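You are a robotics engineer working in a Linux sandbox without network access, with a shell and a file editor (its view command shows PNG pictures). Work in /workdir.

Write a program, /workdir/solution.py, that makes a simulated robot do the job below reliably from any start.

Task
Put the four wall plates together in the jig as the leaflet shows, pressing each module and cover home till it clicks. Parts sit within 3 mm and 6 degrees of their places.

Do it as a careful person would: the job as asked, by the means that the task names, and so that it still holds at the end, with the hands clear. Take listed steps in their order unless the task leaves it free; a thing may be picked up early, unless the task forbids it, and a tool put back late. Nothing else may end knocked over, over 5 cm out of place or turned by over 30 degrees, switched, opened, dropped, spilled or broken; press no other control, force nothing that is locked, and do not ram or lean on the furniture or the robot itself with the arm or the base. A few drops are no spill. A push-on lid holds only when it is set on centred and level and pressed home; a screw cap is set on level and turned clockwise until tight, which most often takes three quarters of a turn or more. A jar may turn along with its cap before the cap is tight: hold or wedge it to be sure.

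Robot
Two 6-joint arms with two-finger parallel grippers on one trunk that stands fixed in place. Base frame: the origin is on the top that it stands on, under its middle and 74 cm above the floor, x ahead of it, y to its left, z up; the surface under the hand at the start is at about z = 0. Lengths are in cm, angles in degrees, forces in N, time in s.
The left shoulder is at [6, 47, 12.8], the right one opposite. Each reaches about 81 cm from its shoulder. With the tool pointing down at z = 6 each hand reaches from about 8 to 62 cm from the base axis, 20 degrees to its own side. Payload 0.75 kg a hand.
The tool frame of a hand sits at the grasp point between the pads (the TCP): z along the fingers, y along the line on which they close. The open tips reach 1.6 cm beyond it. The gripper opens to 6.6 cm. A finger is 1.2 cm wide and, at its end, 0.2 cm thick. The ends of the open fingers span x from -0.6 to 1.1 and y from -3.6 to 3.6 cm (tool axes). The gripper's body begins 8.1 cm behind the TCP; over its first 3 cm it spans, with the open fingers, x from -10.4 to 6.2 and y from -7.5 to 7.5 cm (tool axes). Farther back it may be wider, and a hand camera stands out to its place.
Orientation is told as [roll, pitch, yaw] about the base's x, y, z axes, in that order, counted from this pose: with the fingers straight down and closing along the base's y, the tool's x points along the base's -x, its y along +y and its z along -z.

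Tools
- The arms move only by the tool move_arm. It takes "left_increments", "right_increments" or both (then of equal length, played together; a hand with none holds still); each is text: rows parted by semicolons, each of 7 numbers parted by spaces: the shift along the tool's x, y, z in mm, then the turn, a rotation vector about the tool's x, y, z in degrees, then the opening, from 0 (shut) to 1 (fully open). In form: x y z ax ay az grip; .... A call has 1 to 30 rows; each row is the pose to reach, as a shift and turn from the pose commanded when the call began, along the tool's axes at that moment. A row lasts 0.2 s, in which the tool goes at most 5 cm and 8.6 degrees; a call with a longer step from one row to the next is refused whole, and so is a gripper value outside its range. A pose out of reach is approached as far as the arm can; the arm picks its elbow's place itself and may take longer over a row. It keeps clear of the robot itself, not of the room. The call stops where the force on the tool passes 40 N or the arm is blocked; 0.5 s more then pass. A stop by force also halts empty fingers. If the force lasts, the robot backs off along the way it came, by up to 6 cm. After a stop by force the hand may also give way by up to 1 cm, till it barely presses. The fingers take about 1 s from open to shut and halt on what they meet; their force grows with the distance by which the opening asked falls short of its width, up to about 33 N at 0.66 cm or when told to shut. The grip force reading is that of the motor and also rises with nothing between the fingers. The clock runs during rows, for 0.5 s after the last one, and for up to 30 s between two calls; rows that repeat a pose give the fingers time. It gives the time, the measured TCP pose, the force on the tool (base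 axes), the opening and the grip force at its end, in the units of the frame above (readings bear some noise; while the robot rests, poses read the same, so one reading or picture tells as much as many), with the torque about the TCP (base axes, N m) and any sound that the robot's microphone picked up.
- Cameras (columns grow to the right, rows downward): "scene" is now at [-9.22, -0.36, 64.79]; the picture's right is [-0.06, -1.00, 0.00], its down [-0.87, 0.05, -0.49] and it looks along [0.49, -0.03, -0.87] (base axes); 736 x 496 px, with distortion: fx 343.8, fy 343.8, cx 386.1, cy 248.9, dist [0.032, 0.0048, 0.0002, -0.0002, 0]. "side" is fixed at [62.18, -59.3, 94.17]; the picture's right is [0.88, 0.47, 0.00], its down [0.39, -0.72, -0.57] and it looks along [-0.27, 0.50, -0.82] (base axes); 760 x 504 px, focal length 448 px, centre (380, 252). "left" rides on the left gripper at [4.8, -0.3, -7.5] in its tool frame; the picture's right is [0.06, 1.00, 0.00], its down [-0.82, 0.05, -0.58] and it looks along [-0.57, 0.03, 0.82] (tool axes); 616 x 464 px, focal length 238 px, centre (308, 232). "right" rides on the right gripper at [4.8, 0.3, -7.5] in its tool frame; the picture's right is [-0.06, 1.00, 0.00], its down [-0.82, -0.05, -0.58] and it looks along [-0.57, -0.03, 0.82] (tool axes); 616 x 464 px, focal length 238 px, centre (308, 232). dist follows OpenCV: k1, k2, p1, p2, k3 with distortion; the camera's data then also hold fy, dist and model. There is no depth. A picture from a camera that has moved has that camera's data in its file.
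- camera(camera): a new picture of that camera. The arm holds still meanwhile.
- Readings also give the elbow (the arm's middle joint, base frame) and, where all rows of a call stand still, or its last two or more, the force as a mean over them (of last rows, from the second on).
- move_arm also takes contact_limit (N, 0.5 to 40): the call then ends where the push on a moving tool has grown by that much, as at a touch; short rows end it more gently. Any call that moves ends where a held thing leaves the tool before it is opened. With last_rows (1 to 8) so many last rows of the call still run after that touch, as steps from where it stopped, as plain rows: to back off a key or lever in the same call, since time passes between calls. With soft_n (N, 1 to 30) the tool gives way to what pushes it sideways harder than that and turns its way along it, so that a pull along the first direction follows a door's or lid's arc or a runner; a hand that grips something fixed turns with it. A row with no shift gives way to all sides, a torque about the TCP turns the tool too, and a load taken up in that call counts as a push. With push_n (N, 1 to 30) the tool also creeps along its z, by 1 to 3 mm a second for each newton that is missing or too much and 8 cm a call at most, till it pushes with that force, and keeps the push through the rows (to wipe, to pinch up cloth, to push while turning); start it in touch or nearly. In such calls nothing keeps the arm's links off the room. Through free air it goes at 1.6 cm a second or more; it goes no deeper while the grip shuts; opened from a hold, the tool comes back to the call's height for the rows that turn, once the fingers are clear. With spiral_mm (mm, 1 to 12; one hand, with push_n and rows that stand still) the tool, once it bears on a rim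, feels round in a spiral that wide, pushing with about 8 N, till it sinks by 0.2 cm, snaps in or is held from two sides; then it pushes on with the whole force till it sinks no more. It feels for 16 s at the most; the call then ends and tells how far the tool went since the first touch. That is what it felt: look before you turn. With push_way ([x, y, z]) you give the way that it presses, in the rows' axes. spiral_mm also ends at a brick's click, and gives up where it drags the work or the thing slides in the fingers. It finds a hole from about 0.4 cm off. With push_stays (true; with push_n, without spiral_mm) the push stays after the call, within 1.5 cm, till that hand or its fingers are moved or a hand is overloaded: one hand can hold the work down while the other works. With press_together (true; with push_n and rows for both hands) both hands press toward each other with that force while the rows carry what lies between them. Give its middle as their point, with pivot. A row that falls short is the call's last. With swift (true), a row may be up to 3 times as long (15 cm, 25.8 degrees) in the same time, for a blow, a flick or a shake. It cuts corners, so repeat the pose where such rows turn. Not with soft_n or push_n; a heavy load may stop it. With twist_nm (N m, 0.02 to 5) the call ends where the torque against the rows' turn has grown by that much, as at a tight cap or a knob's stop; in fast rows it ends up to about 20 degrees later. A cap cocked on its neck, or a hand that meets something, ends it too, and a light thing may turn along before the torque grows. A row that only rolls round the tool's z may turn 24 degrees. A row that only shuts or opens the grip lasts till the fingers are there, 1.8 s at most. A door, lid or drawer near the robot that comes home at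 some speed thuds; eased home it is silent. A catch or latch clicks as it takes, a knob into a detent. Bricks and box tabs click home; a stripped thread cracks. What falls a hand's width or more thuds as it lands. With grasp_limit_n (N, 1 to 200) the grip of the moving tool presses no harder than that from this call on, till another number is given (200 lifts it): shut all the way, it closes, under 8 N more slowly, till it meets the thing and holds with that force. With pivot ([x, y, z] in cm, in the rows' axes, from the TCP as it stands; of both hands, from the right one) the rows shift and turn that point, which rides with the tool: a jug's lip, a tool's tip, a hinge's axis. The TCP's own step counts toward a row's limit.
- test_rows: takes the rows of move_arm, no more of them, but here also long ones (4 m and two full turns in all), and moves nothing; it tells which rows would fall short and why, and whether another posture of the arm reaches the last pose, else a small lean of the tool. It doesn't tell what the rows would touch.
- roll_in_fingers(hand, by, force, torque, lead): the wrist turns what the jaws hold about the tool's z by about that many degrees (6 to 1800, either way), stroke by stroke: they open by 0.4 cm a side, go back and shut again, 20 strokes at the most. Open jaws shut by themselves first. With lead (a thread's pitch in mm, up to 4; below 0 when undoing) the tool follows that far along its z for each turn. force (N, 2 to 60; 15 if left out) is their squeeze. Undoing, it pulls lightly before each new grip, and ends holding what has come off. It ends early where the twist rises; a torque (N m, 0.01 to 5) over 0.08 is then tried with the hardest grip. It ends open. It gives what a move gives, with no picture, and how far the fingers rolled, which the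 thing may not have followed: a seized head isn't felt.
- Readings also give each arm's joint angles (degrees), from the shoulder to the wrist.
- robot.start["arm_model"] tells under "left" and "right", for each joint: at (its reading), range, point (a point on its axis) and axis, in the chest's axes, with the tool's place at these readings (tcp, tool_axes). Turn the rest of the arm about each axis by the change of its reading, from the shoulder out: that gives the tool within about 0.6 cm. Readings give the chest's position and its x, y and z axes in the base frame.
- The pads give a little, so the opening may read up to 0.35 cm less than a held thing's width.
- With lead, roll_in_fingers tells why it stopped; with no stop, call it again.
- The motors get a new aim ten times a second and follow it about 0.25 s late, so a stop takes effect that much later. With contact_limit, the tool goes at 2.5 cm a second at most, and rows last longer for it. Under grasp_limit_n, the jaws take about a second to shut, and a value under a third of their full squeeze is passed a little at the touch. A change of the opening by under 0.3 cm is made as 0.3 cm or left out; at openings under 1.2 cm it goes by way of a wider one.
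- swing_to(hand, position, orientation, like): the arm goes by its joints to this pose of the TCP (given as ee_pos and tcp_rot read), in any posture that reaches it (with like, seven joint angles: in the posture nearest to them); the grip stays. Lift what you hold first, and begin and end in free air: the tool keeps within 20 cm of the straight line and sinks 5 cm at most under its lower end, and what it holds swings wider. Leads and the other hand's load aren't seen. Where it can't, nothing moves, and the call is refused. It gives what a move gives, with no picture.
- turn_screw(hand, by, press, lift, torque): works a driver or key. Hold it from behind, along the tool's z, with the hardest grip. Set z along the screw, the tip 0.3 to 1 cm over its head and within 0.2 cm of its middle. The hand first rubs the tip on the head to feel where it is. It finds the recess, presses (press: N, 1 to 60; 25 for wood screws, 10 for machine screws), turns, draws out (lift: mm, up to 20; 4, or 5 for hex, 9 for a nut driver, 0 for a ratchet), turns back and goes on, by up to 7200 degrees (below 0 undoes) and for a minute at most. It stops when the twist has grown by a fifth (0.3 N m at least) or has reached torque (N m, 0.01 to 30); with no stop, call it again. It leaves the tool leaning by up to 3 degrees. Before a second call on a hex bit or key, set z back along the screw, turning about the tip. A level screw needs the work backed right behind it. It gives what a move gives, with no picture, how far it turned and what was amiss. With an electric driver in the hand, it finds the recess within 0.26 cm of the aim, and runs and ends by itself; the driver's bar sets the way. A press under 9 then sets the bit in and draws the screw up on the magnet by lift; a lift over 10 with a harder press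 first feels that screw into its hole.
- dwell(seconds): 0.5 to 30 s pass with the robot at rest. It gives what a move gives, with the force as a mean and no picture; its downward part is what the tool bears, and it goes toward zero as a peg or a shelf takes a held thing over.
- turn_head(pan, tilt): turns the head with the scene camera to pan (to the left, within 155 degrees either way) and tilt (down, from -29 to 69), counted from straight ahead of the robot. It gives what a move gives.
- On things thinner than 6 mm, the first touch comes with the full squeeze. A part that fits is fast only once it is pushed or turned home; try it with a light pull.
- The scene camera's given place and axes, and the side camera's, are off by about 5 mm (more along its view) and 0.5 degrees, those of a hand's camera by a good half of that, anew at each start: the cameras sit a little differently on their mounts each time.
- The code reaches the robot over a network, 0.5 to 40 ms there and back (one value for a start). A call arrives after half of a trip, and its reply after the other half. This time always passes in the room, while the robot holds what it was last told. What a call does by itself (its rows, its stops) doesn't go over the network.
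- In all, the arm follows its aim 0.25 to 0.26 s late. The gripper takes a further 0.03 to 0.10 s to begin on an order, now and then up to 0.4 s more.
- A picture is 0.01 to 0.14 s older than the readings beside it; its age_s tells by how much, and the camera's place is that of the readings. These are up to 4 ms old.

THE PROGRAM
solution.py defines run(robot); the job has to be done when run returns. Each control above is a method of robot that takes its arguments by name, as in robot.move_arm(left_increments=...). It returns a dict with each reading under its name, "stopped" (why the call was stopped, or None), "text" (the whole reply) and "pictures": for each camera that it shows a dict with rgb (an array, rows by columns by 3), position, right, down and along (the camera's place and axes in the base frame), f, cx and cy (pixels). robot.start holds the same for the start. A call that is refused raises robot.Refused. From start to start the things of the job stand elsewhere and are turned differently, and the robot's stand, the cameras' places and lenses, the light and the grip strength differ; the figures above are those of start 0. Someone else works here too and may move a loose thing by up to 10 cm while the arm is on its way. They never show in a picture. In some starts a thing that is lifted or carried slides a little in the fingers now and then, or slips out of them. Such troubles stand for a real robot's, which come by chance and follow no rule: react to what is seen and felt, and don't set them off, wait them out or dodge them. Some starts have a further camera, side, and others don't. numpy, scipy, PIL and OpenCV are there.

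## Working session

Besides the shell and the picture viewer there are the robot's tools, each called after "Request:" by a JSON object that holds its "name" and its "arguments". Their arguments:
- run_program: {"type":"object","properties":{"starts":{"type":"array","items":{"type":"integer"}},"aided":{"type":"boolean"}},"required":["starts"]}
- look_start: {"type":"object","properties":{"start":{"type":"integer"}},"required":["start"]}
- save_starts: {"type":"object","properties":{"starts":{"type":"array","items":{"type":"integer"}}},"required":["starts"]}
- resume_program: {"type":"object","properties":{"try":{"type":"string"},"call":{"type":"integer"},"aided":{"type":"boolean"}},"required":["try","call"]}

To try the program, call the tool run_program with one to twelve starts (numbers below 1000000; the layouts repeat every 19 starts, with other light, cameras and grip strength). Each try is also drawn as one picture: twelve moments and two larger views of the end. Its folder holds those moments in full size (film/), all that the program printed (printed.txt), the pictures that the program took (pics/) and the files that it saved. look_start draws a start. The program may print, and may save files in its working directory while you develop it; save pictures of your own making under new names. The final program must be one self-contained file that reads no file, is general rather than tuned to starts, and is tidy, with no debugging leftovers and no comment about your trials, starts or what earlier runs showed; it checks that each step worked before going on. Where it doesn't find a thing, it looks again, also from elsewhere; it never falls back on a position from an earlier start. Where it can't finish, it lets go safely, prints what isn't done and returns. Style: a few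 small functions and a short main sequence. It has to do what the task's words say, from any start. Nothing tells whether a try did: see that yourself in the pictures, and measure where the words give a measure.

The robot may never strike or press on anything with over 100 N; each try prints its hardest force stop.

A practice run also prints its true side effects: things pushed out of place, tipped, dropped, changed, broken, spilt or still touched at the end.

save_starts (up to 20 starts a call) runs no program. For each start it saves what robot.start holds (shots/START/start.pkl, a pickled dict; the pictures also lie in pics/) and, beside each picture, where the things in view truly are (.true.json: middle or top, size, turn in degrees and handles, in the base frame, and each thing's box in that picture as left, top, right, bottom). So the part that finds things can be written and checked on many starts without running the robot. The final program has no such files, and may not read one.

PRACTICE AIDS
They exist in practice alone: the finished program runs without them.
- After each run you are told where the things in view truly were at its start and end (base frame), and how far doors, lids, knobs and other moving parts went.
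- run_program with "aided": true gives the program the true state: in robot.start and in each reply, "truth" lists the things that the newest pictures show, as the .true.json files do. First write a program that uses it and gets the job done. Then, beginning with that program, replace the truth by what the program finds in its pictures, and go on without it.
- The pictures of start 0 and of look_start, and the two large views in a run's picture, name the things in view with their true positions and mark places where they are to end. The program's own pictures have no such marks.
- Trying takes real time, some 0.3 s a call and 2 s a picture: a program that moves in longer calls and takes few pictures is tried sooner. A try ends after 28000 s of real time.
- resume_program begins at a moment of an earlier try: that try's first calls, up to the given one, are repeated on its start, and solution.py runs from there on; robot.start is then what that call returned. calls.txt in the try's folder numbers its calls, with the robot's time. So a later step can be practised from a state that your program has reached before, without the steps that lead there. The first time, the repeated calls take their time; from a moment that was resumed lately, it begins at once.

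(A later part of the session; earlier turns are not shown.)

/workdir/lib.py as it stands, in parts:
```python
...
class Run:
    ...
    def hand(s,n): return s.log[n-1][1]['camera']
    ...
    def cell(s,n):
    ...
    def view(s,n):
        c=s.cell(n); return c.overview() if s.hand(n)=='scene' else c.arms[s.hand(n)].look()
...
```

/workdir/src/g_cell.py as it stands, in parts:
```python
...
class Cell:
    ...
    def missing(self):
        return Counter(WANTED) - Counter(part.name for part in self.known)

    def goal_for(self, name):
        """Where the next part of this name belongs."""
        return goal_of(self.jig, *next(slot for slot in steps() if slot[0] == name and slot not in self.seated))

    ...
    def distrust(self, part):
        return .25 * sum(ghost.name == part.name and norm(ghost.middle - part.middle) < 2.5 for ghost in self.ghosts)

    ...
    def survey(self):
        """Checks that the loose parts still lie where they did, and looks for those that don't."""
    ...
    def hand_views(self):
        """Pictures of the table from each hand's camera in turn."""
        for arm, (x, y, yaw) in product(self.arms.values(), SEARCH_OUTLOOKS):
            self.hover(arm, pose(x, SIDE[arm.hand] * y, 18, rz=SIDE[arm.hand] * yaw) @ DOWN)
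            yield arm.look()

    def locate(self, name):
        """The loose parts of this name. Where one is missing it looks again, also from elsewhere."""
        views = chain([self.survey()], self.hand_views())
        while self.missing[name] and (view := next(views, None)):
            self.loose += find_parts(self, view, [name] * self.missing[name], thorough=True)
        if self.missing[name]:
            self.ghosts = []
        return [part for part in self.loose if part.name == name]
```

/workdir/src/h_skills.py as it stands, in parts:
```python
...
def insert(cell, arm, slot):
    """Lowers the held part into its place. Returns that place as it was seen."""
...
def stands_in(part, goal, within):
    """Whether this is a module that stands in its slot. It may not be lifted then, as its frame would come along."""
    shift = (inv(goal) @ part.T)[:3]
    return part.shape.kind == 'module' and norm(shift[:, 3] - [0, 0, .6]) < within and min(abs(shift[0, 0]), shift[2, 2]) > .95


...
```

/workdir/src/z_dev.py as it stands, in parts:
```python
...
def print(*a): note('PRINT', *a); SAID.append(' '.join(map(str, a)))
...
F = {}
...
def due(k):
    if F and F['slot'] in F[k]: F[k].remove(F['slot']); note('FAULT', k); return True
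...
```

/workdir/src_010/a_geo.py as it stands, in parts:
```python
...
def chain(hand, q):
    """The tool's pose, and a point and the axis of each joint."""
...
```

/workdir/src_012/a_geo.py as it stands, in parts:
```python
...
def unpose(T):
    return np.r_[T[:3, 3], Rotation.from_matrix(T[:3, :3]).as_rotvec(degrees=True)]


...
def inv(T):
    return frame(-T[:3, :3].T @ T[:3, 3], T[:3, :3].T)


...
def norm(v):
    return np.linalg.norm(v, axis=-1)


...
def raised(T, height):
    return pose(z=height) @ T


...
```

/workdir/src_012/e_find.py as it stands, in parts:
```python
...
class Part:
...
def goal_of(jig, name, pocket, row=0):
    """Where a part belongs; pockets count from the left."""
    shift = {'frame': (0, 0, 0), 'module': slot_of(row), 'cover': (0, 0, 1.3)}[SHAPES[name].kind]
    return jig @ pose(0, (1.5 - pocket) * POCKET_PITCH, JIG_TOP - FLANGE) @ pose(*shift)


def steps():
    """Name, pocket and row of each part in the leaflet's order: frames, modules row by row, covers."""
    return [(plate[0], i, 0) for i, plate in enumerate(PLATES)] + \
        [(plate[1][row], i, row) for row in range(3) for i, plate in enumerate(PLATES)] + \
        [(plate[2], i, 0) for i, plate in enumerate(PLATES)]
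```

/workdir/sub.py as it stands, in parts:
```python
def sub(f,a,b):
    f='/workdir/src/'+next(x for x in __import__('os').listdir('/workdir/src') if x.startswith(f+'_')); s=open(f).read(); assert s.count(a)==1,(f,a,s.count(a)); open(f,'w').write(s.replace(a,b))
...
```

```bash
cd /workdir && sed -n '/^FAULTS/,$p' src/z_dev.py && ./mk.sh "FAULTS = True" && cat > /tmp/s11.py <<'E'
# a module that is in its slot but unknown: does the survey find it?
import sys; sys.path.insert(0,'/workdir')
from lib import *
from multiprocessing import Pool
cv2.setNumThreads(1)
def one(r):
    R=Run(r); out=[]
    S=[(n,d['state']) for n,t,d in R.notes if t.startswith('survey')]; done=set()
    for n,st in S:
        k=len(st['seated'])
        if k in done or not 5<=k<=20 or k%2!=int(r[-1])%2: continue
        done.add(k); c=R.cell(n); slot=steps()[k-1]; del c.seated[slot]; c.park=lambda but=None:None
        m=max(j for j in R.files if j<n and R.hand(j)=='scene'); c.colours=R.view(m).colours
        c.survey(); goal=goal_of(c.jig,*slot)
        q=[p for p in c.loose if p.name==slot[0] and norm(p.T[:3,3]-goal[:3,3])<4]
        out.append((r,slot,[(unpose(inv(goal)@p.T).round(1).tolist(),round(float(p.grade),2),bool(stands_in(p,goal,2.3))) for p in q]))
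    return out
for o in sum(Pool(2).map(one,sys.argv[1:],1),[]): print(*o)
E
timeout 550 python3 /tmp/s11.py 011_2109 011_2112 011_2113 011_2116
```

```text
FAULTS = False
import random
F = {}
_fill2, _press, _picks, _look = fill, press, picks_of, look_at_held
def fill(cell, slot):
    if FAULTS and not F:
        S = steps(); rnd = random.Random(str(cell.robot.start['left_ee_pos']))
        F.update(nopress={rnd.choice(S[4:16]), rnd.choice(S[16:])}, lost={rnd.choice(S[4:16]), rnd.choice(S[16:])}, blind={rnd.choice(S)}, abort={rnd.choice(S)})
    F['slot'] = slot if F else None
    if not FAULTS: F.clear()
    return _fill2(cell, slot)
def due(k):
    if F and F['slot'] in F[k]: F[k].remove(F['slot']); note('FAULT', k); return True
def press(cell, arm, part, goal):
    if due('lost'): cell.loose.remove(part); raise Setback('fault test: lost')
    if not due('nopress'): return _press(cell, arm, part, goal)
def look_at_held(arm, cover=()):
    global CLEAR
    if len(cover) and due('blind'): CLEAR = 9
    try: return _look(arm, cover)
    finally: CLEAR = .5
_seat = find_seat
def find_seat(*a):
    r = _seat(*a)
    if due('abort'): raise Setback('fault test: abort')
    return r
1677 solution.py
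011_2109 ('switch', 0, 0) []
011_2109 ('socket', 2, 0) [([0.1, 0.2, 1.7, -0.0, 0.1, -0.9], 0.81, True)]
011_2109 ('bell', 0, 1) [([0.3, 0.1, 1.9, 0.1, 0.0, -0.4], 1.38, True)]
011_2109 ('switch', 2, 1) []
011_2109 ('switch', 0, 2) []
011_2109 ('socket', 2, 2) []
011_2109 ('white', 0, 0) [([0.8, 0.4, 1.1, 2.1, -1.9, -0.4], 1.59, False)]
011_2109 ('blue', 2, 0) [([0.7, 0.4, 0.8, 0.2, 0.3, -1.4], 2.13, False)]
011_2112 ('dimmer', 1, 0) [([-1.4, -0.2, 1.9, 0.0, -0.0, -1.1], 1.34, True)]
011_2112 ('switch', 3, 0) [([-0.6, 0.2, 1.8, -0.1, -0.0, -0.9], 1.62, True)]
011_2112 ('socket', 1, 1) []
011_2112 ('socket', 3, 1) []
011_2112 ('dimmer', 1, 2) [([-1.1, -0.2, 2.0, -0.0, 0.0, 1.1], 1.45, True)]
011_2112 ('switch', 3, 2) []
011_2112 ('green', 1, 0) [([-0.6, -0.1, 0.8, 0.1, 0.6, 0.7], 2.14, False)]
011_2113 ('switch', 0, 0) []
011_2113 ('socket', 2, 0) [([-1.3, 0.4, 2.0, -0.0, 0.1, -0.1], 0.81, True)]
011_2113 ('bell', 0, 1) [([-1.1, -0.1, 1.9, 0.1, 0.0, 0.9], 1.47, True)]
011_2113 ('switch', 2, 1) []
011_2113 ('switch', 0, 2) []
011_2113 ('socket', 2, 2) []
011_2113 ('white', 0, 0) []
011_2113 ('blue', 2, 0) [([-0.0, 0.1, 0.6, 0.7, -3.6, 0.5], 2.14, False)]
011_2116 ('dimmer', 1, 0) [([0.1, -0.0, 1.7, 0.0, 0.0, 0.7], 1.2, True)]
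011_2116 ('switch', 3, 0) [([0.5, 0.7, 2.0, 0.0, -0.0, -0.2], 1.07, True)]
011_2116 ('socket', 1, 1) []
011_2116 ('socket', 3, 1) []
011_2116 ('dimmer', 1, 2) []
011_2116 ('switch', 3, 2) []
011_2116 ('green', 1, 0) [([0.9, -0.1, 0.9, -1.2, -2.1, -0.4], 2.03, False)]
```

```bash
cd /workdir && python3 - <<'E'
from sub import *
sub('g','''        """The loose parts of this name. Where one is missing it looks again, also from elsewhere."""
        views = chain([self.survey()], self.hand_views())
''','''        """The loose parts of this name. One that is missing may have fallen into its place; else it looks again, also from elsewhere."""
        views, fallen = chain([self.survey()], self.hand_views()), Part(name, raised(self.goal_for(name), .4))
        if self.missing[name] and not self.distrust(fallen):
            self.loose.append(fallen)
''')
sub('z',"blind={rnd.choice(S)}, abort={rnd.choice(S)})","blind={rnd.choice(S)}, abort={rnd.choice(S)}, phantom={rnd.choice(S[8:16]), rnd.choice(S[1:4] + S[16:])})")
open('src/z_dev.py','a').write('''_survey = Cell.survey
def _survey2(cell):
    v = _survey(cell)
    if due('phantom'):
        P = [p for p in cell.loose if p.name == F['slot'][0]]
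        if P: cell.loose.remove(P[0])
    return v
Cell.survey = _survey2
''')
E
./mk.sh "FAULTS = True"
```

```text
1687 solution.py
```

Request:
{"name": "run_program", "arguments": {"starts": [3801,3802,3803,3804,3805,3808,3809,3810,3812,3814,3816,3819], "aided": true}}

```text
start 3801: the program ran to its end; ended at 1745 s after 1034 calls; force stops 0; side effects: none; picture: runs/013_start3801/film.png
truly, at the start (base frame, cm): grey module frame middle [20.1, 25.5, 1.0], turned -1.0 degrees; orange module frame middle [46.5, 23.5, 1.0], turned -92.0 degrees; teal module frame middle [31.5, 27.1, 1.0], turned -95.0 degrees; purple module frame middle [35.0, 37.4, 1.0], turned -10.0 degrees; white switch module middle [44.7, 8.7, 1.1], turned -147.0 degrees; red bell module middle [43.6, 2.1, 1.1], turned -26.0 degrees; white switch module middle [17.1, 8.2, 1.1], turned -169.0 degrees; white cover plate middle [41.8, -37.2, 1.8], turned -90.0 degrees; yellow dimmer module middle [45.0, -10.1, 1.1], turned -90.0 degrees; black socket module middle [38.6, -27.0, 1.1], turned 33.0 degrees; yellow dimmer module middle [25.5, -28.4, 1.1], turned -124.0 degrees; green cover plate middle [13.9, -26.3, 0.6], turned -94.0 degrees; black socket module middle [43.6, 15.5, 1.1], turned -4.0 degrees; white switch module middle [32.2, 16.2, 1.1], turned -137.0 degrees; black socket module middle [49.7, 41.3, 1.1], turned 17.0 degrees; blue cover plate middle [46.5, -45.7, 1.8], turned -90.0 degrees
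truly, at the end (base frame, cm): grey module frame middle [29.9, 6.3, 2.2], turned -90.0 degrees; orange module frame middle [30.1, -2.3, 2.2], turned -90.0 degrees; teal module frame middle [30.1, -10.7, 2.2], turned -90.0 degrees; purple module frame middle [30.0, -19.2, 2.2], turned 90.0 degrees; white switch module middle [27.7, -19.1, 2.8], turned -90.0 degrees; red bell module middle [29.9, 6.2, 2.8], turned 90.0 degrees; white switch module middle [27.6, 6.3, 2.8], turned 90.0 degrees; white cover plate middle [29.9, 6.3, 3.1], turned -90.0 degrees; yellow dimmer module middle [32.3, -2.2, 3.1], turned -90.0 degrees; black socket module middle [32.4, -10.7, 2.8], turned 90.0 degrees; yellow dimmer module middle [27.8, -2.2, 3.1], turned -89.0 degrees; green cover plate middle [30.1, -2.3, 3.1], turned 90.0 degrees; black socket module middle [30.1, -2.2, 2.6], turned -89.0 degrees; white switch module middle [32.2, 6.3, 2.8], turned 90.0 degrees; black socket module middle [27.8, -10.7, 2.6], turned 91.0 degrees; blue cover plate middle [30.1, -10.7, 3.1], turned -90.0 degrees
7 prints; ain: the grey is not where it was.; Trying again: fault test: lost.; Trying again: no hand can take the socket.; Trying again: the white is not where it was.; Trying again: fault test: lost.; Trying again: fault test: abort.; All four wall plates are together. | seated 20 calls 1034 sim 1745 real 3418 cpu 423

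start 3802: the program ran to its end; ended at 1708 s after 984 calls; force stops 0; side effects: none; picture: runs/013_start3802/film.png
truly, at the start (base frame, cm): grey module frame middle [27.7, 34.2, 1.0], turned 63.0 degrees; orange module frame middle [44.7, 24.9, 1.0], turned 13.0 degrees; teal module frame middle [21.6, 23.0, 1.0], turned 78.0 degrees; purple module frame middle [47.4, 42.3, 1.0], turned 80.0 degrees; white switch module middle [47.5, -26.3, 1.1], turned -143.0 degrees; red bell module middle [17.0, -22.9, 1.1], turned 50.0 degrees; white switch module middle [16.6, 12.7, 1.1], turned -169.0 degrees; white cover plate middle [46.3, -34.4, 1.8], turned -90.0 degrees; yellow dimmer module middle [36.1, -26.2, 1.1], turned 83.0 degrees; black socket module middle [39.6, -3.9, 1.1], turned -157.0 degrees; yellow dimmer module middle [30.2, -28.4, 1.1], turned -11.0 degrees; green cover plate middle [31.5, -36.5, 1.8], turned -90.0 degrees; black socket module middle [40.6, -12.3, 1.1], turned -38.0 degrees; white switch module middle [41.8, 14.9, 1.1], turned 102.0 degrees; black socket module middle [37.2, 36.2, 1.1], turned 24.0 degrees; blue cover plate middle [42.8, -47.0, 1.8], turned -38.0 degrees
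truly, at the end (base frame, cm): grey module frame middle [30.0, 6.3, 2.2], turned 90.0 degrees; orange module frame middle [30.1, -2.2, 2.2], turned 90.0 degrees; teal module frame middle [30.0, -10.8, 2.2], turned -90.0 degrees; purple module frame middle [30.1, -19.3, 2.2], turned -90.0 degrees; white switch module middle [27.8, -19.2, 2.8], turned 90.0 degrees; red bell module middle [30.0, 6.3, 2.8], turned 90.0 degrees; white switch module middle [27.7, 6.3, 2.8], turned 90.0 degrees; white cover plate middle [30.0, 6.3, 3.1], turned 90.0 degrees; yellow dimmer module middle [32.4, -2.2, 3.1], turned 90.0 degrees; black socket module middle [30.1, -2.2, 2.6], turned -90.0 degrees; yellow dimmer module middle [27.8, -2.2, 3.1], turned 90.0 degrees; green cover plate middle [30.1, -2.2, 3.1], turned 90.0 degrees; black socket module middle [32.3, -10.8, 2.7], turned -90.0 degrees; white switch module middle [32.3, 6.3, 2.8], turned -90.0 degrees; black socket module middle [27.7, -10.8, 2.6], turned 90.0 degrees; blue cover plate middle [30.0, -10.8, 3.1], turned -90.0 degrees
6 prints; Trying again: the orange is not where it was.; Trying again: fault test: lost.; Trying again: no hand can take the bell.; Trying again: fault test: abort.; Trying again: fault test: lost.; All four wall plates are together. | seated 20 calls 984 sim 1708 real 3227 cpu 342

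start 3803: the program ran to its end; ended at 2382 s after 1330 calls; force stops 1, the hardest at 40 N; side effects: none; picture: runs/013_start3803/film.png
truly, at the start (base frame, cm): grey module frame middle [23.6, 51.9, 1.0], turned 150.0 degrees; orange module frame middle [41.1, 33.5, 1.0], turned -1.0 degrees; teal module frame middle [14.2, 30.2, 1.0], turned -7.0 degrees; purple module frame middle [47.2, 50.4, 1.0], turned -162.0 degrees; white switch module middle [48.6, 15.2, 1.1], turned -25.0 degrees; red bell module middle [30.4, -31.4, 1.1], turned -128.0 degrees; white switch module middle [47.1, 22.4, 1.1], turned 69.0 degrees; white cover plate middle [46.5, -26.5, 1.8], turned -90.0 degrees; yellow dimmer module middle [43.0, -2.8, 1.1], turned 105.0 degrees; black socket module middle [25.6, 40.0, 1.1], turned 25.0 degrees; yellow dimmer module middle [49.2, 1.9, 1.1], turned 3.0 degrees; green cover plate middle [17.8, -18.2, 0.6], turned 116.0 degrees; black socket module middle [39.1, 51.9, 1.1], turned -118.0 degrees; white switch module middle [32.4, 27.3, 1.1], turned -3.0 degrees; black socket module middle [25.5, 28.7, 1.1], turned 49.0 degrees; blue cover plate middle [39.1, -44.1, 1.2], turned 157.0 degrees
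truly, at the end (base frame, cm): grey module frame middle [30.1, 16.2, 2.2], turned 90.0 degrees; orange module frame middle [30.0, 7.7, 2.2], turned -90.0 degrees; teal module frame middle [30.1, -0.7, 2.2], turned 90.0 degrees; purple module frame middle [29.9, -9.2, 2.2], turned -90.0 degrees; white switch module middle [30.1, -0.7, 2.8], turned -90.0 degrees; red bell module middle [30.1, 16.2, 2.9], turned 90.0 degrees; white switch module middle [27.6, -9.2, 2.8], turned -90.0 degrees; white cover plate middle [30.1, 16.2, 3.1], turned 90.0 degrees; yellow dimmer module middle [32.3, 7.7, 3.1], turned 90.0 degrees; black socket module middle [29.9, -9.1, 2.6], turned 90.0 degrees; yellow dimmer module middle [27.7, 7.7, 3.1], turned 90.0 degrees; green cover plate middle [30.0, 7.7, 3.1], turned -90.0 degrees; black socket module middle [27.8, -0.7, 2.6], turned -89.0 degrees; white switch module middle [27.8, 16.2, 2.9], turned 89.0 degrees; black socket module middle [30.0, 7.7, 2.6], turned -90.0 degrees; blue cover plate middle [30.1, -0.7, 3.1], turned 90.0 degrees
12 prints;  the socket did not go in.; Trying again: the fingers missed the socket.; Trying again: the socket did not go in.; Trying again: no hand can take the socket.; Trying again: fault test: lost.; Trying again: fault test: abort.; All four wall plates are together. | seated 20 calls 1330 sim 2382 real 4560 cpu 686

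start 3804: the program ran to its end; ended at 1713 s after 1021 calls; force stops 0; side effects: none; picture: runs/013_start3804/film.png
truly, at the start (base frame, cm): grey module frame middle [29.2, 36.1, 1.0], turned 85.0 degrees; orange module frame middle [46.5, 18.2, 1.0], turned -155.0 degrees; teal module frame middle [29.3, 21.7, 1.0], turned 4.0 degrees; purple module frame middle [42.5, 32.9, 1.0], turned 149.0 degrees; white switch module middle [42.6, -11.6, 1.1], turned -158.0 degrees; red bell module middle [47.2, -26.2, 1.1], turned 2.0 degrees; white switch module middle [37.5, 12.8, 1.1], turned 90.0 degrees; white cover plate middle [46.5, -37.4, 1.8], turned -94.0 degrees; yellow dimmer module middle [36.1, -27.0, 1.1], turned -169.0 degrees; black socket module middle [40.4, 3.3, 1.1], turned 57.0 degrees; yellow dimmer module middle [41.7, -19.9, 1.1], turned 54.0 degrees; green cover plate middle [25.5, -35.2, 1.6], turned 109.0 degrees; black socket module middle [18.7, 7.1, 1.1], turned 65.0 degrees; white switch module middle [19.2, 16.4, 1.1], turned -126.0 degrees; black socket module middle [36.7, 21.6, 1.1], turned 135.0 degrees; blue cover plate middle [46.2, -50.0, 1.8], turned 134.0 degrees
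truly, at the end (base frame, cm): grey module frame middle [30.1, 6.2, 2.2], turned 90.0 degrees; orange module frame middle [30.1, -2.3, 2.2], turned -90.0 degrees; teal module frame middle [29.9, -10.8, 2.2], turned -90.0 degrees; purple module frame middle [30.1, -19.3, 2.2], turned 90.0 degrees; white switch module middle [32.4, -19.2, 2.8], turned -90.0 degrees; red bell module middle [30.1, 6.1, 2.8], turned 90.0 degrees; white switch module middle [32.4, 6.1, 2.8], turned 90.0 degrees; white cover plate middle [30.1, 6.2, 3.1], turned -90.0 degrees; yellow dimmer module middle [27.8, -2.3, 3.1], turned -90.0 degrees; black socket module middle [32.2, -10.8, 2.6], turned -90.0 degrees; yellow dimmer module middle [32.4, -2.3, 3.1], turned -90.0 degrees; green cover plate middle [30.1, -2.3, 3.1], turned 90.0 degrees; black socket module middle [30.1, -2.3, 2.6], turned 91.0 degrees; white switch module middle [27.8, 6.2, 2.8], turned 90.0 degrees; black socket module middle [27.6, -10.7, 2.7], turned -90.0 degrees; blue cover plate middle [29.9, -10.8, 3.1], turned -91.0 degrees
7 prints; : fault test: abort.; Trying again: the orange is not where it was.; Trying again: the socket is not where it was.; Trying again: fault test: lost.; Trying again: no hand can take the socket.; Trying again: fault test: lost.; All four wall plates are together. | seated 20 calls 1021 sim 1713 real 3257 cpu 342

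start 3805: the program ran to its end; ended at 1690 s after 993 calls; force stops 0; side effects: none; picture: runs/013_start3805/film.png
truly, at the start (base frame, cm): grey module frame middle [17.2, 31.3, 1.0], turned 30.0 degrees; orange module frame middle [40.9, 18.5, 1.0], turned -2.0 degrees; teal module frame middle [31.2, 16.9, 1.0], turned -2.0 degrees; purple module frame middle [39.8, 31.3, 1.0], turned 46.0 degrees; white switch module middle [40.2, -27.8, 1.1], turned 77.0 degrees; red bell module middle [42.1, -57.0, 1.1], turned -156.0 degrees; white switch module middle [28.3, 26.5, 1.1], turned 75.0 degrees; white cover plate middle [46.5, -36.5, 1.8], turned -90.0 degrees; yellow dimmer module middle [49.1, -24.6, 1.1], turned -42.0 degrees; black socket module middle [48.7, 6.5, 1.1], turned 8.0 degrees; yellow dimmer module middle [19.3, -30.6, 1.1], turned -140.0 degrees; green cover plate middle [34.8, -48.9, 1.2], turned -177.0 degrees; black socket module middle [16.3, 15.7, 1.1], turned 156.0 degrees; white switch module middle [48.4, -8.6, 1.1], turned 15.0 degrees; black socket module middle [35.5, 40.9, 1.1], turned 172.0 degrees; blue cover plate middle [46.6, -44.4, 1.8], turned -88.0 degrees
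truly, at the end (base frame, cm): grey module frame middle [30.1, 6.3, 2.2], turned 90.0 degrees; orange module frame middle [30.1, -2.3, 2.2], turned -90.0 degrees; teal module frame middle [30.0, -10.7, 2.2], turned -90.0 degrees; purple module frame middle [30.0, -19.3, 2.2], turned -90.0 degrees; white switch module middle [32.3, -19.3, 2.8], turned 90.0 degrees; red bell module middle [30.1, 6.2, 2.9], turned -90.0 degrees; white switch module middle [27.8, 6.3, 2.8], turned 90.0 degrees; white cover plate middle [30.1, 6.3, 3.1], turned 90.0 degrees; yellow dimmer module middle [32.4, -2.3, 3.1], turned 90.0 degrees; black socket module middle [30.1, -2.3, 2.6], turned -90.0 degrees; yellow dimmer module middle [27.8, -2.3, 3.1], turned -90.0 degrees; green cover plate middle [30.1, -2.3, 3.1], turned -90.0 degrees; black socket module middle [30.0, -19.3, 2.7], turned -90.0 degrees; white switch module middle [30.0, -10.7, 2.8], turned 90.0 degrees; black socket module middle [27.7, -10.7, 2.6], turned 90.0 degrees; blue cover plate middle [30.0, -10.7, 3.1], turned -90.0 degrees
6 prints; Trying again: the orange is not where it was.; Trying again: no hand can take the switch.; Trying again: fault test: lost.; Trying again: fault test: abort.; Trying again: fault test: lost.; All four wall plates are together. | seated 20 calls 993 sim 1690 real 3048 cpu 366

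start 3808: the program ran to its end; ended at 1655 s after 975 calls; force stops 0; side effects: none; picture: runs/013_start3808/film.png
truly, at the start (base frame, cm): grey module frame middle [12.9, 28.2, 1.0], turned -90.0 degrees; orange module frame middle [47.1, 22.4, 1.0], turned -90.0 degrees; teal module frame middle [13.2, 11.3, 1.0], turned -145.0 degrees; purple module frame middle [32.9, 38.8, 1.0], turned 31.0 degrees; white switch module middle [48.6, -16.9, 1.1], turned -80.0 degrees; red bell module middle [44.4, -58.0, 1.1], turned -47.0 degrees; white switch module middle [38.7, 14.7, 1.1], turned -60.0 degrees; white cover plate middle [46.3, -28.7, 1.2], turned -170.0 degrees; yellow dimmer module middle [36.7, -27.1, 1.1], turned -177.0 degrees; black socket module middle [38.8, -3.4, 1.1], turned 83.0 degrees; yellow dimmer module middle [40.2, -16.4, 1.1], turned -27.0 degrees; green cover plate middle [14.7, -25.9, 0.6], turned 74.0 degrees; black socket module middle [48.5, 12.4, 1.1], turned -115.0 degrees; white switch module middle [49.6, 4.4, 1.7], turned -86.0 degrees; black socket module middle [31.2, 20.9, 1.1], turned -115.0 degrees; blue cover plate middle [46.5, -45.7, 1.8], turned -90.0 degrees
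truly, at the end (base frame, cm): grey module frame middle [30.0, 6.2, 2.2], turned -90.0 degrees; orange module frame middle [30.0, -2.2, 2.2], turned 90.0 degrees; teal module frame middle [30.0, -10.8, 2.2], turned -90.0 degrees; purple module frame middle [30.0, -19.3, 2.2], turned -90.0 degrees; white switch module middle [32.3, -19.3, 2.8], turned 90.0 degrees; red bell module middle [30.0, 6.2, 2.8], turned -90.0 degrees; white switch module middle [32.3, 6.1, 2.8], turned 90.0 degrees; white cover plate middle [30.0, 6.2, 3.1], turned -90.0 degrees; yellow dimmer module middle [27.7, -2.2, 3.1], turned 89.0 degrees; black socket module middle [30.0, -2.2, 2.7], turned 90.0 degrees; yellow dimmer module middle [32.3, -2.3, 3.1], turned 90.0 degrees; green cover plate middle [30.0, -2.2, 3.1], turned -90.0 degrees; black socket module middle [30.0, -19.3, 2.6], turned 91.0 degrees; white switch module middle [27.7, -19.3, 2.8], turned 90.0 degrees; black socket module middle [27.7, -10.8, 2.7], turned 91.0 degrees; blue cover plate middle [30.0, -10.8, 3.1], turned 90.0 degrees
8 prints; t test: lost.; Trying again: no hand can take the socket.; Trying again: fault test: abort.; Trying again: no hand can take the switch.; Trying again: the fingers did not get round the white.; Trying again: fault test: lost.; All four wall plates are together. | seated 20 calls 975 sim 1655 real 3317 cpu 469

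start 3809: the program ran to its end; ended at 1719 s after 991 calls; force stops 0; side effects: none; picture: runs/013_start3809/film.png
truly, at the start (base frame, cm): grey module frame middle [29.1, 39.0, 1.0], turned -22.0 degrees; orange module frame middle [39.6, 27.2, 1.0], turned 150.0 degrees; teal module frame middle [24.0, 29.3, 1.0], turned -92.0 degrees; purple module frame middle [39.6, 41.3, 1.0], turned -5.0 degrees; white switch module middle [45.5, -8.1, 1.7], turned -97.0 degrees; red bell module middle [36.5, -4.8, 1.1], turned -178.0 degrees; white switch module middle [29.5, 20.5, 1.1], turned 69.0 degrees; white cover plate middle [40.7, -29.1, 1.8], turned -85.0 degrees; yellow dimmer module middle [36.8, -20.5, 1.1], turned 75.0 degrees; black socket module middle [40.7, 16.9, 1.1], turned 174.0 degrees; yellow dimmer module middle [35.6, -11.7, 2.0], turned -102.0 degrees; green cover plate middle [9.7, -31.0, 0.6], turned -95.0 degrees; black socket module middle [12.1, 23.8, 1.1], turned 66.0 degrees; white switch module middle [36.9, 1.0, 1.7], turned -107.0 degrees; black socket module middle [36.6, 7.9, 1.1], turned 178.0 degrees; blue cover plate middle [38.4, -46.4, 1.2], turned -171.0 degrees
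truly, at the end (base frame, cm): grey module frame middle [25.1, 11.2, 2.2], turned 90.0 degrees; orange module frame middle [25.1, 2.7, 2.2], turned 90.0 degrees; teal module frame middle [25.1, -5.8, 2.2], turned 90.0 degrees; purple module frame middle [25.1, -14.2, 2.2], turned 90.0 degrees; white switch module middle [25.1, -5.8, 2.8], turned 90.0 degrees; red bell module middle [25.0, 11.2, 2.8], turned -90.0 degrees; white switch module middle [22.7, 11.1, 2.9], turned 90.0 degrees; white cover plate middle [25.1, 11.2, 3.1], turned 90.0 degrees; yellow dimmer module middle [22.8, 2.7, 3.1], turned -90.0 degrees; black socket module middle [25.1, 2.7, 2.6], turned -90.0 degrees; yellow dimmer module middle [27.4, 2.8, 3.1], turned 90.0 degrees; green cover plate middle [25.1, 2.7, 3.1], turned 90.0 degrees; black socket module middle [22.8, -5.7, 2.6], turned -90.0 degrees; white switch module middle [27.3, 11.1, 2.8], turned 90.0 degrees; black socket module middle [27.4, -5.8, 2.6], turned -90.0 degrees; blue cover plate middle [25.1, -5.8, 3.1], turned -90.0 degrees
11 prints; hand can take the socket.; Trying again: no hand can take the socket.; Trying again: no hand can take the socket.; Trying again: no hand can take the socket.; Trying again: fault test: abort.; Trying again: fault test: lost.; All four wall plates are together. | seated 20 calls 991 sim 1719 real 3169 cpu 370

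start 3810: the program ran to its end; ended at 2041 s after 1153 calls; force stops 0; side effects: none; picture: runs/013_start3810/film.png
truly, at the start (base frame, cm): grey module frame middle [22.9, 37.0, 1.0], turned -62.0 degrees; orange module frame middle [37.8, 43.6, 1.0], turned 107.0 degrees; teal module frame middle [23.4, 24.5, 1.0], turned 139.0 degrees; purple module frame middle [45.4, 27.1, 1.0], turned -122.0 degrees; white switch module middle [39.8, -14.2, 1.1], turned 54.0 degrees; red bell module middle [40.7, -6.0, 1.1], turned 86.0 degrees; white switch module middle [44.0, 9.6, 1.1], turned 109.0 degrees; white cover plate middle [46.4, -30.5, 1.8], turned -92.0 degrees; yellow dimmer module middle [34.3, -22.7, 1.1], turned 7.0 degrees; black socket module middle [18.3, -19.8, 1.1], turned 112.0 degrees; yellow dimmer module middle [18.1, -29.9, 1.1], turned 94.0 degrees; green cover plate middle [21.8, -36.5, 1.3], turned -91.0 degrees; black socket module middle [40.7, 0.4, 1.1], turned 80.0 degrees; white switch module middle [33.5, 26.4, 1.1], turned -177.0 degrees; black socket module middle [49.1, 46.3, 1.1], turned 94.0 degrees; blue cover plate middle [46.5, -41.8, 1.8], turned 84.0 degrees
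truly, at the end (base frame, cm): grey module frame middle [30.1, 11.3, 2.2], turned -90.0 degrees; orange module frame middle [30.1, 2.7, 2.2], turned -90.0 degrees; teal module frame middle [30.0, -5.7, 2.2], turned 90.0 degrees; purple module frame middle [30.0, -14.2, 2.2], turned 90.0 degrees; white switch module middle [32.3, -14.2, 2.8], turned 90.0 degrees; red bell module middle [30.1, 11.2, 2.9], turned 90.0 degrees; white switch module middle [32.4, 11.3, 2.8], turned -90.0 degrees; white cover plate middle [30.1, 11.3, 3.1], turned -90.0 degrees; yellow dimmer module middle [32.4, 2.7, 3.1], turned 90.0 degrees; black socket module middle [30.0, -14.2, 2.6], turned 90.0 degrees; yellow dimmer module middle [27.8, 2.6, 3.1], turned 90.0 degrees; green cover plate middle [30.1, 2.7, 3.1], turned -90.0 degrees; black socket module middle [32.3, -5.7, 2.7], turned -90.0 degrees; white switch module middle [27.8, 11.3, 2.8], turned 90.0 degrees; black socket module middle [27.7, -5.7, 2.6], turned 90.0 degrees; blue cover plate middle [30.0, -5.7, 3.1], turned 90.0 degrees
11 prints; and can take the switch.; Trying again: fault test: lost.; Trying again: the switch did not go in.; Trying again: the switch is not where it was.; Trying again: the green is not where it was.; Trying again: fault test: lost.; All four wall plates are together. | seated 20 calls 1153 sim 2041 real 3928 cpu 525

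start 3812: the program ran to its end; ended at 2257 s after 1264 calls; force stops 9, the hardest at 46 N; side effects: none; picture: runs/013_start3812/film.png
truly, at the start (base frame, cm): grey module frame middle [30.0, 34.7, 1.0], turned 108.0 degrees; orange module frame middle [43.1, 30.8, 1.0], turned -89.0 degrees; teal module frame middle [10.0, 13.4, 1.0], turned -125.0 degrees; purple module frame middle [37.9, 49.8, 1.0], turned 79.0 degrees; white switch module middle [45.6, 23.4, 1.1], turned -153.0 degrees; red bell module middle [21.7, -17.1, 1.1], turned 68.0 degrees; white switch module middle [49.8, -5.1, 1.1], turned 77.0 degrees; white cover plate middle [46.8, -28.3, 1.8], turned -90.0 degrees; yellow dimmer module middle [39.8, 5.9, 1.1], turned 5.0 degrees; black socket module middle [48.7, 17.0, 1.1], turned 16.0 degrees; yellow dimmer module middle [42.4, -6.0, 1.1], turned -171.0 degrees; green cover plate middle [23.8, -26.1, 1.4], turned -93.0 degrees; black socket module middle [29.7, 25.8, 1.1], turned -66.0 degrees; white switch module middle [42.1, 39.0, 1.1], turned -55.0 degrees; black socket module middle [41.2, 15.7, 1.1], turned -33.0 degrees; blue cover plate middle [40.4, -45.2, 1.2], turned -9.0 degrees
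truly, at the end (base frame, cm): grey module frame middle [30.1, 16.3, 2.2], turned 90.0 degrees; orange module frame middle [29.9, 7.8, 2.2], turned -90.0 degrees; teal module frame middle [30.0, -0.7, 2.2], turned -90.0 degrees; purple module frame middle [30.1, -9.2, 2.2], turned 90.0 degrees; white switch module middle [32.4, 16.3, 2.8], turned 90.0 degrees; red bell module middle [30.1, 16.3, 2.8], turned -91.0 degrees; white switch module middle [30.3, 15.2, 5.5], turned 84.0 degrees; white cover plate middle [46.8, -28.3, 1.8], turned -90.0 degrees; yellow dimmer module middle [32.2, 7.8, 3.1], turned 90.0 degrees; black socket module middle [48.7, 17.0, 1.1], turned 16.0 degrees; yellow dimmer module middle [42.4, -6.0, 1.1], turned -171.0 degrees; green cover plate middle [23.8, -26.1, 1.4], turned -93.0 degrees; black socket module middle [29.9, 7.8, 2.6], turned -90.0 degrees; white switch module middle [27.8, 16.3, 2.8], turned 90.0 degrees; black socket module middle [32.3, -0.7, 2.6], turned 90.0 degrees; blue cover plate middle [40.4, -45.2, 1.2], turned -9.0 degrees
17 prints;  Giving up: the switch could not be fitted.; Not done: switch module in pocket 1, dimmer module in pocket 2, socket module in pocket 3, switch module in pocket 4, white cover in pocket 1, green cover in pocket 2, blue cover in pocket 3, pink cover in pocket 4. | seated 12 calls 1264 sim 2258 real 4152 cpu 570

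start 3814: the program ran to its end; ended at 1914 s after 1106 calls; force stops 0; side effects: none; picture: runs/013_start3814/film.png
truly, at the start (base frame, cm): grey module frame middle [32.4, 44.3, 1.0], turned -92.0 degrees; orange module frame middle [47.0, 24.2, 1.0], turned -90.0 degrees; teal module frame middle [35.7, 18.1, 1.0], turned -153.0 degrees; purple module frame middle [39.3, 34.1, 1.0], turned -28.0 degrees; white switch module middle [48.9, -22.8, 1.1], turned 78.0 degrees; red bell module middle [40.2, -26.0, 1.1], turned 137.0 degrees; white switch module middle [40.9, -17.9, 1.1], turned 108.0 degrees; white cover plate middle [46.5, -36.5, 1.8], turned -90.0 degrees; yellow dimmer module middle [47.7, 13.8, 1.1], turned 87.0 degrees; black socket module middle [13.1, 11.8, 1.1], turned -30.0 degrees; yellow dimmer module middle [17.2, -26.2, 1.1], turned 178.0 degrees; green cover plate middle [29.4, -35.8, 1.8], turned 55.0 degrees; black socket module middle [26.7, 34.7, 1.1], turned -179.0 degrees; white switch module middle [21.9, 25.1, 1.1], turned -5.0 degrees; black socket module middle [47.8, 45.3, 1.1], turned 31.0 degrees; blue cover plate middle [40.0, -50.3, 1.8], turned -49.0 degrees
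truly, at the end (base frame, cm): grey module frame middle [30.0, 6.3, 2.2], turned -90.0 degrees; orange module frame middle [30.1, -2.3, 2.2], turned 91.0 degrees; teal module frame middle [29.9, -10.8, 2.2], turned 90.0 degrees; purple module frame middle [30.1, -19.2, 2.2], turned -90.0 degrees; white switch module middle [27.8, -19.2, 2.8], turned -90.0 degrees; red bell module middle [30.0, 6.3, 2.8], turned -90.0 degrees; white switch module middle [32.4, -19.1, 2.8], turned -90.0 degrees; white cover plate middle [30.0, 6.3, 3.1], turned -91.0 degrees; yellow dimmer module middle [32.4, -2.3, 3.1], turned -89.0 degrees; black socket module middle [30.1, -2.3, 2.6], turned 91.0 degrees; yellow dimmer module middle [27.8, -2.3, 3.1], turned -89.0 degrees; green cover plate middle [30.1, -2.3, 3.1], turned -89.0 degrees; black socket module middle [30.1, -19.1, 2.7], turned -90.0 degrees; white switch module middle [27.7, 6.3, 2.8], turned 90.0 degrees; black socket module middle [27.6, -10.8, 2.6], turned -90.0 degrees; blue cover plate middle [29.9, -10.8, 3.1], turned 90.0 degrees
7 prints; gain: the grey is not where it was.; Trying again: the teal is not where it was.; Trying again: fault test: lost.; Trying again: no hand can take the switch.; Trying again: fault test: abort.; Trying again: fault test: lost.; All four wall plates are together. | seated 20 calls 1106 sim 1914 real 3474 cpu 380

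start 3816: the program ran to its end; ended at 1753 s after 1051 calls; force stops 0; side effects: none; picture: runs/013_start3816/film.png
truly, at the start (base frame, cm): grey module frame middle [24.8, 48.1, 1.0], turned 62.0 degrees; orange module frame middle [45.8, 31.7, 1.0], turned -90.0 degrees; teal module frame middle [32.2, 36.1, 1.0], turned -86.0 degrees; purple module frame middle [37.4, 45.7, 1.0], turned -65.0 degrees; white switch module middle [49.6, -16.0, 1.1], turned -91.0 degrees; red bell module middle [44.9, -1.6, 1.1], turned 90.0 degrees; white switch module middle [13.7, 21.4, 1.1], turned -75.0 degrees; white cover plate middle [45.1, -28.2, 1.8], turned 154.0 degrees; yellow dimmer module middle [48.0, 9.0, 1.1], turned 132.0 degrees; black socket module middle [23.7, 28.2, 1.1], turned 96.0 degrees; yellow dimmer module middle [14.9, -3.4, 1.1], turned 121.0 degrees; green cover plate middle [24.2, -29.8, 1.5], turned -83.0 degrees; black socket module middle [42.2, 23.5, 1.1], turned 27.0 degrees; white switch module middle [43.7, 16.5, 1.1], turned 115.0 degrees; black socket module middle [41.3, 5.7, 1.1], turned 173.0 degrees; blue cover plate middle [45.3, -47.8, 0.6], turned -89.0 degrees
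truly, at the end (base frame, cm): grey module frame middle [30.0, 16.3, 2.2], turned 90.0 degrees; orange module frame middle [30.1, 7.7, 2.2], turned -90.0 degrees; teal module frame middle [30.1, -0.7, 2.2], turned -90.0 degrees; purple module frame middle [30.1, -9.2, 2.2], turned -90.0 degrees; white switch module middle [27.8, -9.2, 2.8], turned -89.0 degrees; red bell module middle [30.0, 16.3, 2.9], turned 90.0 degrees; white switch module middle [27.7, 16.3, 2.8], turned -90.0 degrees; white cover plate middle [30.0, 16.3, 3.1], turned -90.0 degrees; yellow dimmer module middle [32.4, 7.7, 3.1], turned 90.0 degrees; black socket module middle [27.8, -0.7, 2.6], turned 90.0 degrees; yellow dimmer module middle [27.8, 7.7, 3.1], turned -90.0 degrees; green cover plate middle [30.1, 7.7, 3.1], turned 90.0 degrees; black socket module middle [30.1, 7.7, 2.6], turned 90.0 degrees; white switch module middle [32.3, 16.2, 2.8], turned -90.0 degrees; black socket module middle [32.4, -0.6, 2.6], turned 90.0 degrees; blue cover plate middle [30.1, -0.7, 3.1], turned -90.0 degrees
6 prints; Trying again: no hand can take the bell.; Trying again: fault test: abort.; Trying again: fault test: lost.; Trying again: the blue is not where it was.; Trying again: fault test: lost.; All four wall plates are together. | seated 20 calls 1051 sim 1752 real 3307 cpu 417

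start 3819: the program ran to its end; ended at 1911 s after 906 calls; force stops 1, the hardest at 44 N; side effects: none; picture: runs/013_start3819/film.png
truly, at the start (base frame, cm): grey module frame middle [27.1, 39.8, 1.0], turned 131.0 degrees; orange module frame middle [39.8, 28.4, 1.0], turned 176.0 degrees; teal module frame middle [28.2, 27.9, 1.0], turned -57.0 degrees; purple module frame middle [46.5, 37.7, 1.0], turned -88.0 degrees; white switch module middle [42.3, -10.0, 1.1], turned 72.0 degrees; red bell module middle [46.4, -20.4, 1.1], turned -168.0 degrees; white switch module middle [47.5, 26.1, 1.1], turned 1.0 degrees; white cover plate middle [45.9, -48.2, 1.3], turned -91.0 degrees; yellow dimmer module middle [14.1, 8.6, 1.1], turned -21.0 degrees; black socket module middle [47.5, 3.0, 1.1], turned -178.0 degrees; yellow dimmer module middle [47.4, -29.5, 1.1], turned -115.0 degrees; green cover plate middle [33.5, -32.9, 1.5], turned 148.0 degrees; black socket module middle [43.5, 48.5, 1.1], turned 34.0 degrees; white switch module middle [46.0, 12.7, 1.1], turned -39.0 degrees; black socket module middle [36.9, 19.5, 1.1], turned -178.0 degrees; blue cover plate middle [46.5, -40.7, 1.8], turned -90.0 degrees
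truly, at the end (base frame, cm): grey module frame middle [30.1, 11.2, 2.2], turned 90.0 degrees; orange module frame middle [30.1, 2.7, 2.2], turned 90.0 degrees; teal module frame middle [30.1, -5.8, 2.2], turned -90.0 degrees; purple module frame middle [30.0, -14.3, 2.2], turned 90.0 degrees; white switch module middle [30.1, -5.8, 2.8], turned -91.0 degrees; red bell module middle [30.1, 11.1, 2.9], turned 90.0 degrees; white switch module middle [27.8, 11.1, 2.8], turned -90.0 degrees; white cover plate middle [50.5, -51.0, 0.6], turned 91.0 degrees; yellow dimmer module middle [32.4, 2.7, 3.1], turned -90.0 degrees; black socket module middle [30.1, 2.8, 2.6], turned 90.0 degrees; yellow dimmer module middle [27.8, 2.7, 3.1], turned 90.0 degrees; green cover plate middle [33.5, -32.9, 1.5], turned 148.0 degrees; black socket module middle [27.8, -5.8, 2.7], turned 90.0 degrees; white switch module middle [32.4, 11.1, 2.9], turned -90.0 degrees; black socket module middle [30.0, -14.3, 2.7], turned 90.0 degrees; blue cover plate middle [46.5, -40.7, 1.8], turned -90.0 degrees
20 prints; nd can take the white.; Trying again: no hand can take the white.; Trying again: no hand can take the white.; Giving up: the white could not be fitted.; Not done: white cover in pocket 1, green cover in pocket 2, blue cover in pocket 3, pink cover in pocket 4. | seated 16 calls 906 sim 1911 real 3945 cpu 959
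```

```bash
cd /workdir && cp -r src src_013 && cat > ev.sh <<'E'
#!/bin/bash
for r in runs/$1_*; do echo -n "${r: -4}: "; grep "PRINT Trying\|STOPPED\|REFUSED\|ERROR\|FAULT" $r/notes.txt | grep -v "fault test\|FAULT abort\|FAULT blind" | sed 's/PRINT Trying again: //; s/STOPPED move_arm stopped in.*/STOP/; s/is not where it was/gone/; s/no hand can take the/nohand/; s/the //g; s/FAULT /F:/' | cut -c1-60 | tr '\n' '|' | cut -c1-700; echo; done
E
chmod +x ev.sh; ./ev.sh 013
```

```text
3801: 42 grey gone.|284 F:lost|334 F:nopress|433 F:phantom|435 nohand socket.|809 F:phantom|812 white gone.|859 F:lost|944 F:nopress|

3802: 60 F:phantom|63 orange gone.|338 F:lost|376 F:phantom|381 nohand bell.|651 F:nopress|827 F:nopress|902 F:lost|

3803: 103 F:phantom|106 teal gone.|176 fingers did not get round switch.|460 F:phantom|462 nohand socket.|511 F:nopress|606 F:lost|615 nohand socket.|697 STOP|713 socket did not go in.|734 fingers missed socket.|830 socket did not go in.|843 nohand socket.|1220 F:lost|1249 F:nopress|

3804: 84 F:phantom|87 orange gone.|294 socket gone.|387 F:lost|539 F:phantom|541 nohand socket.|828 F:nopress|912 F:nopress|958 F:lost|

3805: 61 F:phantom|64 orange gone.|463 F:phantom|465 nohand switch.|650 F:lost|762 F:nopress|941 F:lost|963 F:nopress|

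3808: 129 F:phantom|132 purple gone.|509 F:nopress|557 F:lost|561 nohand socket.|728 F:phantom|730 nohand switch.|785 fingers did not get round white.|825 F:lost|912 F:nopress|

3809: 114 F:phantom|117 purple gone.|169 switch gone.|335 F:phantom|337 nohand bell.|444 F:nopress|666 F:lost|670 nohand socket.|671 nohand socket.|672 nohand socket.|673 nohand socket.|880 F:nopress|928 F:lost|

3810: 180 nohand switch.|372 nohand switch.|461 F:nopress|471 F:phantom|473 nohand socket.|505 nohand switch.|548 F:lost|668 switch did not go in.|682 switch gone.|959 F:nopress|999 F:phantom|1002 green gone.|1055 F:lost|

3812: 337 F:lost|363 place for socket is not seen.|383 place for socket is not seen.|402 place for socket is not seen.|438 place for socket is not seen.|548 STOP|708 F:phantom|710 nohand switch.|867 F:nopress|877 fingers missed switch.|881 nohand switch.|953 STOP|992 switch did not go in.|1056 STOP|1079 switch did not go in.|1093 switch gone.|1140 STOP|1154 STOP|1156 switch did not go in.|1214 STOP|1221 STOP|1228 STOP|1235 STOP|1244 switch did not go in.|1261 fingers missed switch.|

3814: 42 grey gone.|90 F:phantom|93 teal gone.|212 F:nopress|411 F:lost|544 F:phantom|546 nohand switch.|947 F:lost|1044 F:nopress|

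3816: 354 F:phantom|360 nohand bell.|420 F:nopress|593 F:lost|862 F:nopress|944 F:phantom|947 blue gone.|970 F:lost|

3819: 225 dimmer gone.|383 F:lost|584 F:nopress|594 F:phantom|603 fingers missed switch.|800 fingers missed white.|807 white gone.|816 white gone.|827 STOP|827 fingers did not get round white.|848 fingers missed white.|856 nohand white.|863 nohand white.|870 nohand white.|874 nohand white.|877 nohand white.|884 nohand white.|890 nohand white.|896 nohand white.|902 nohand white.|
```

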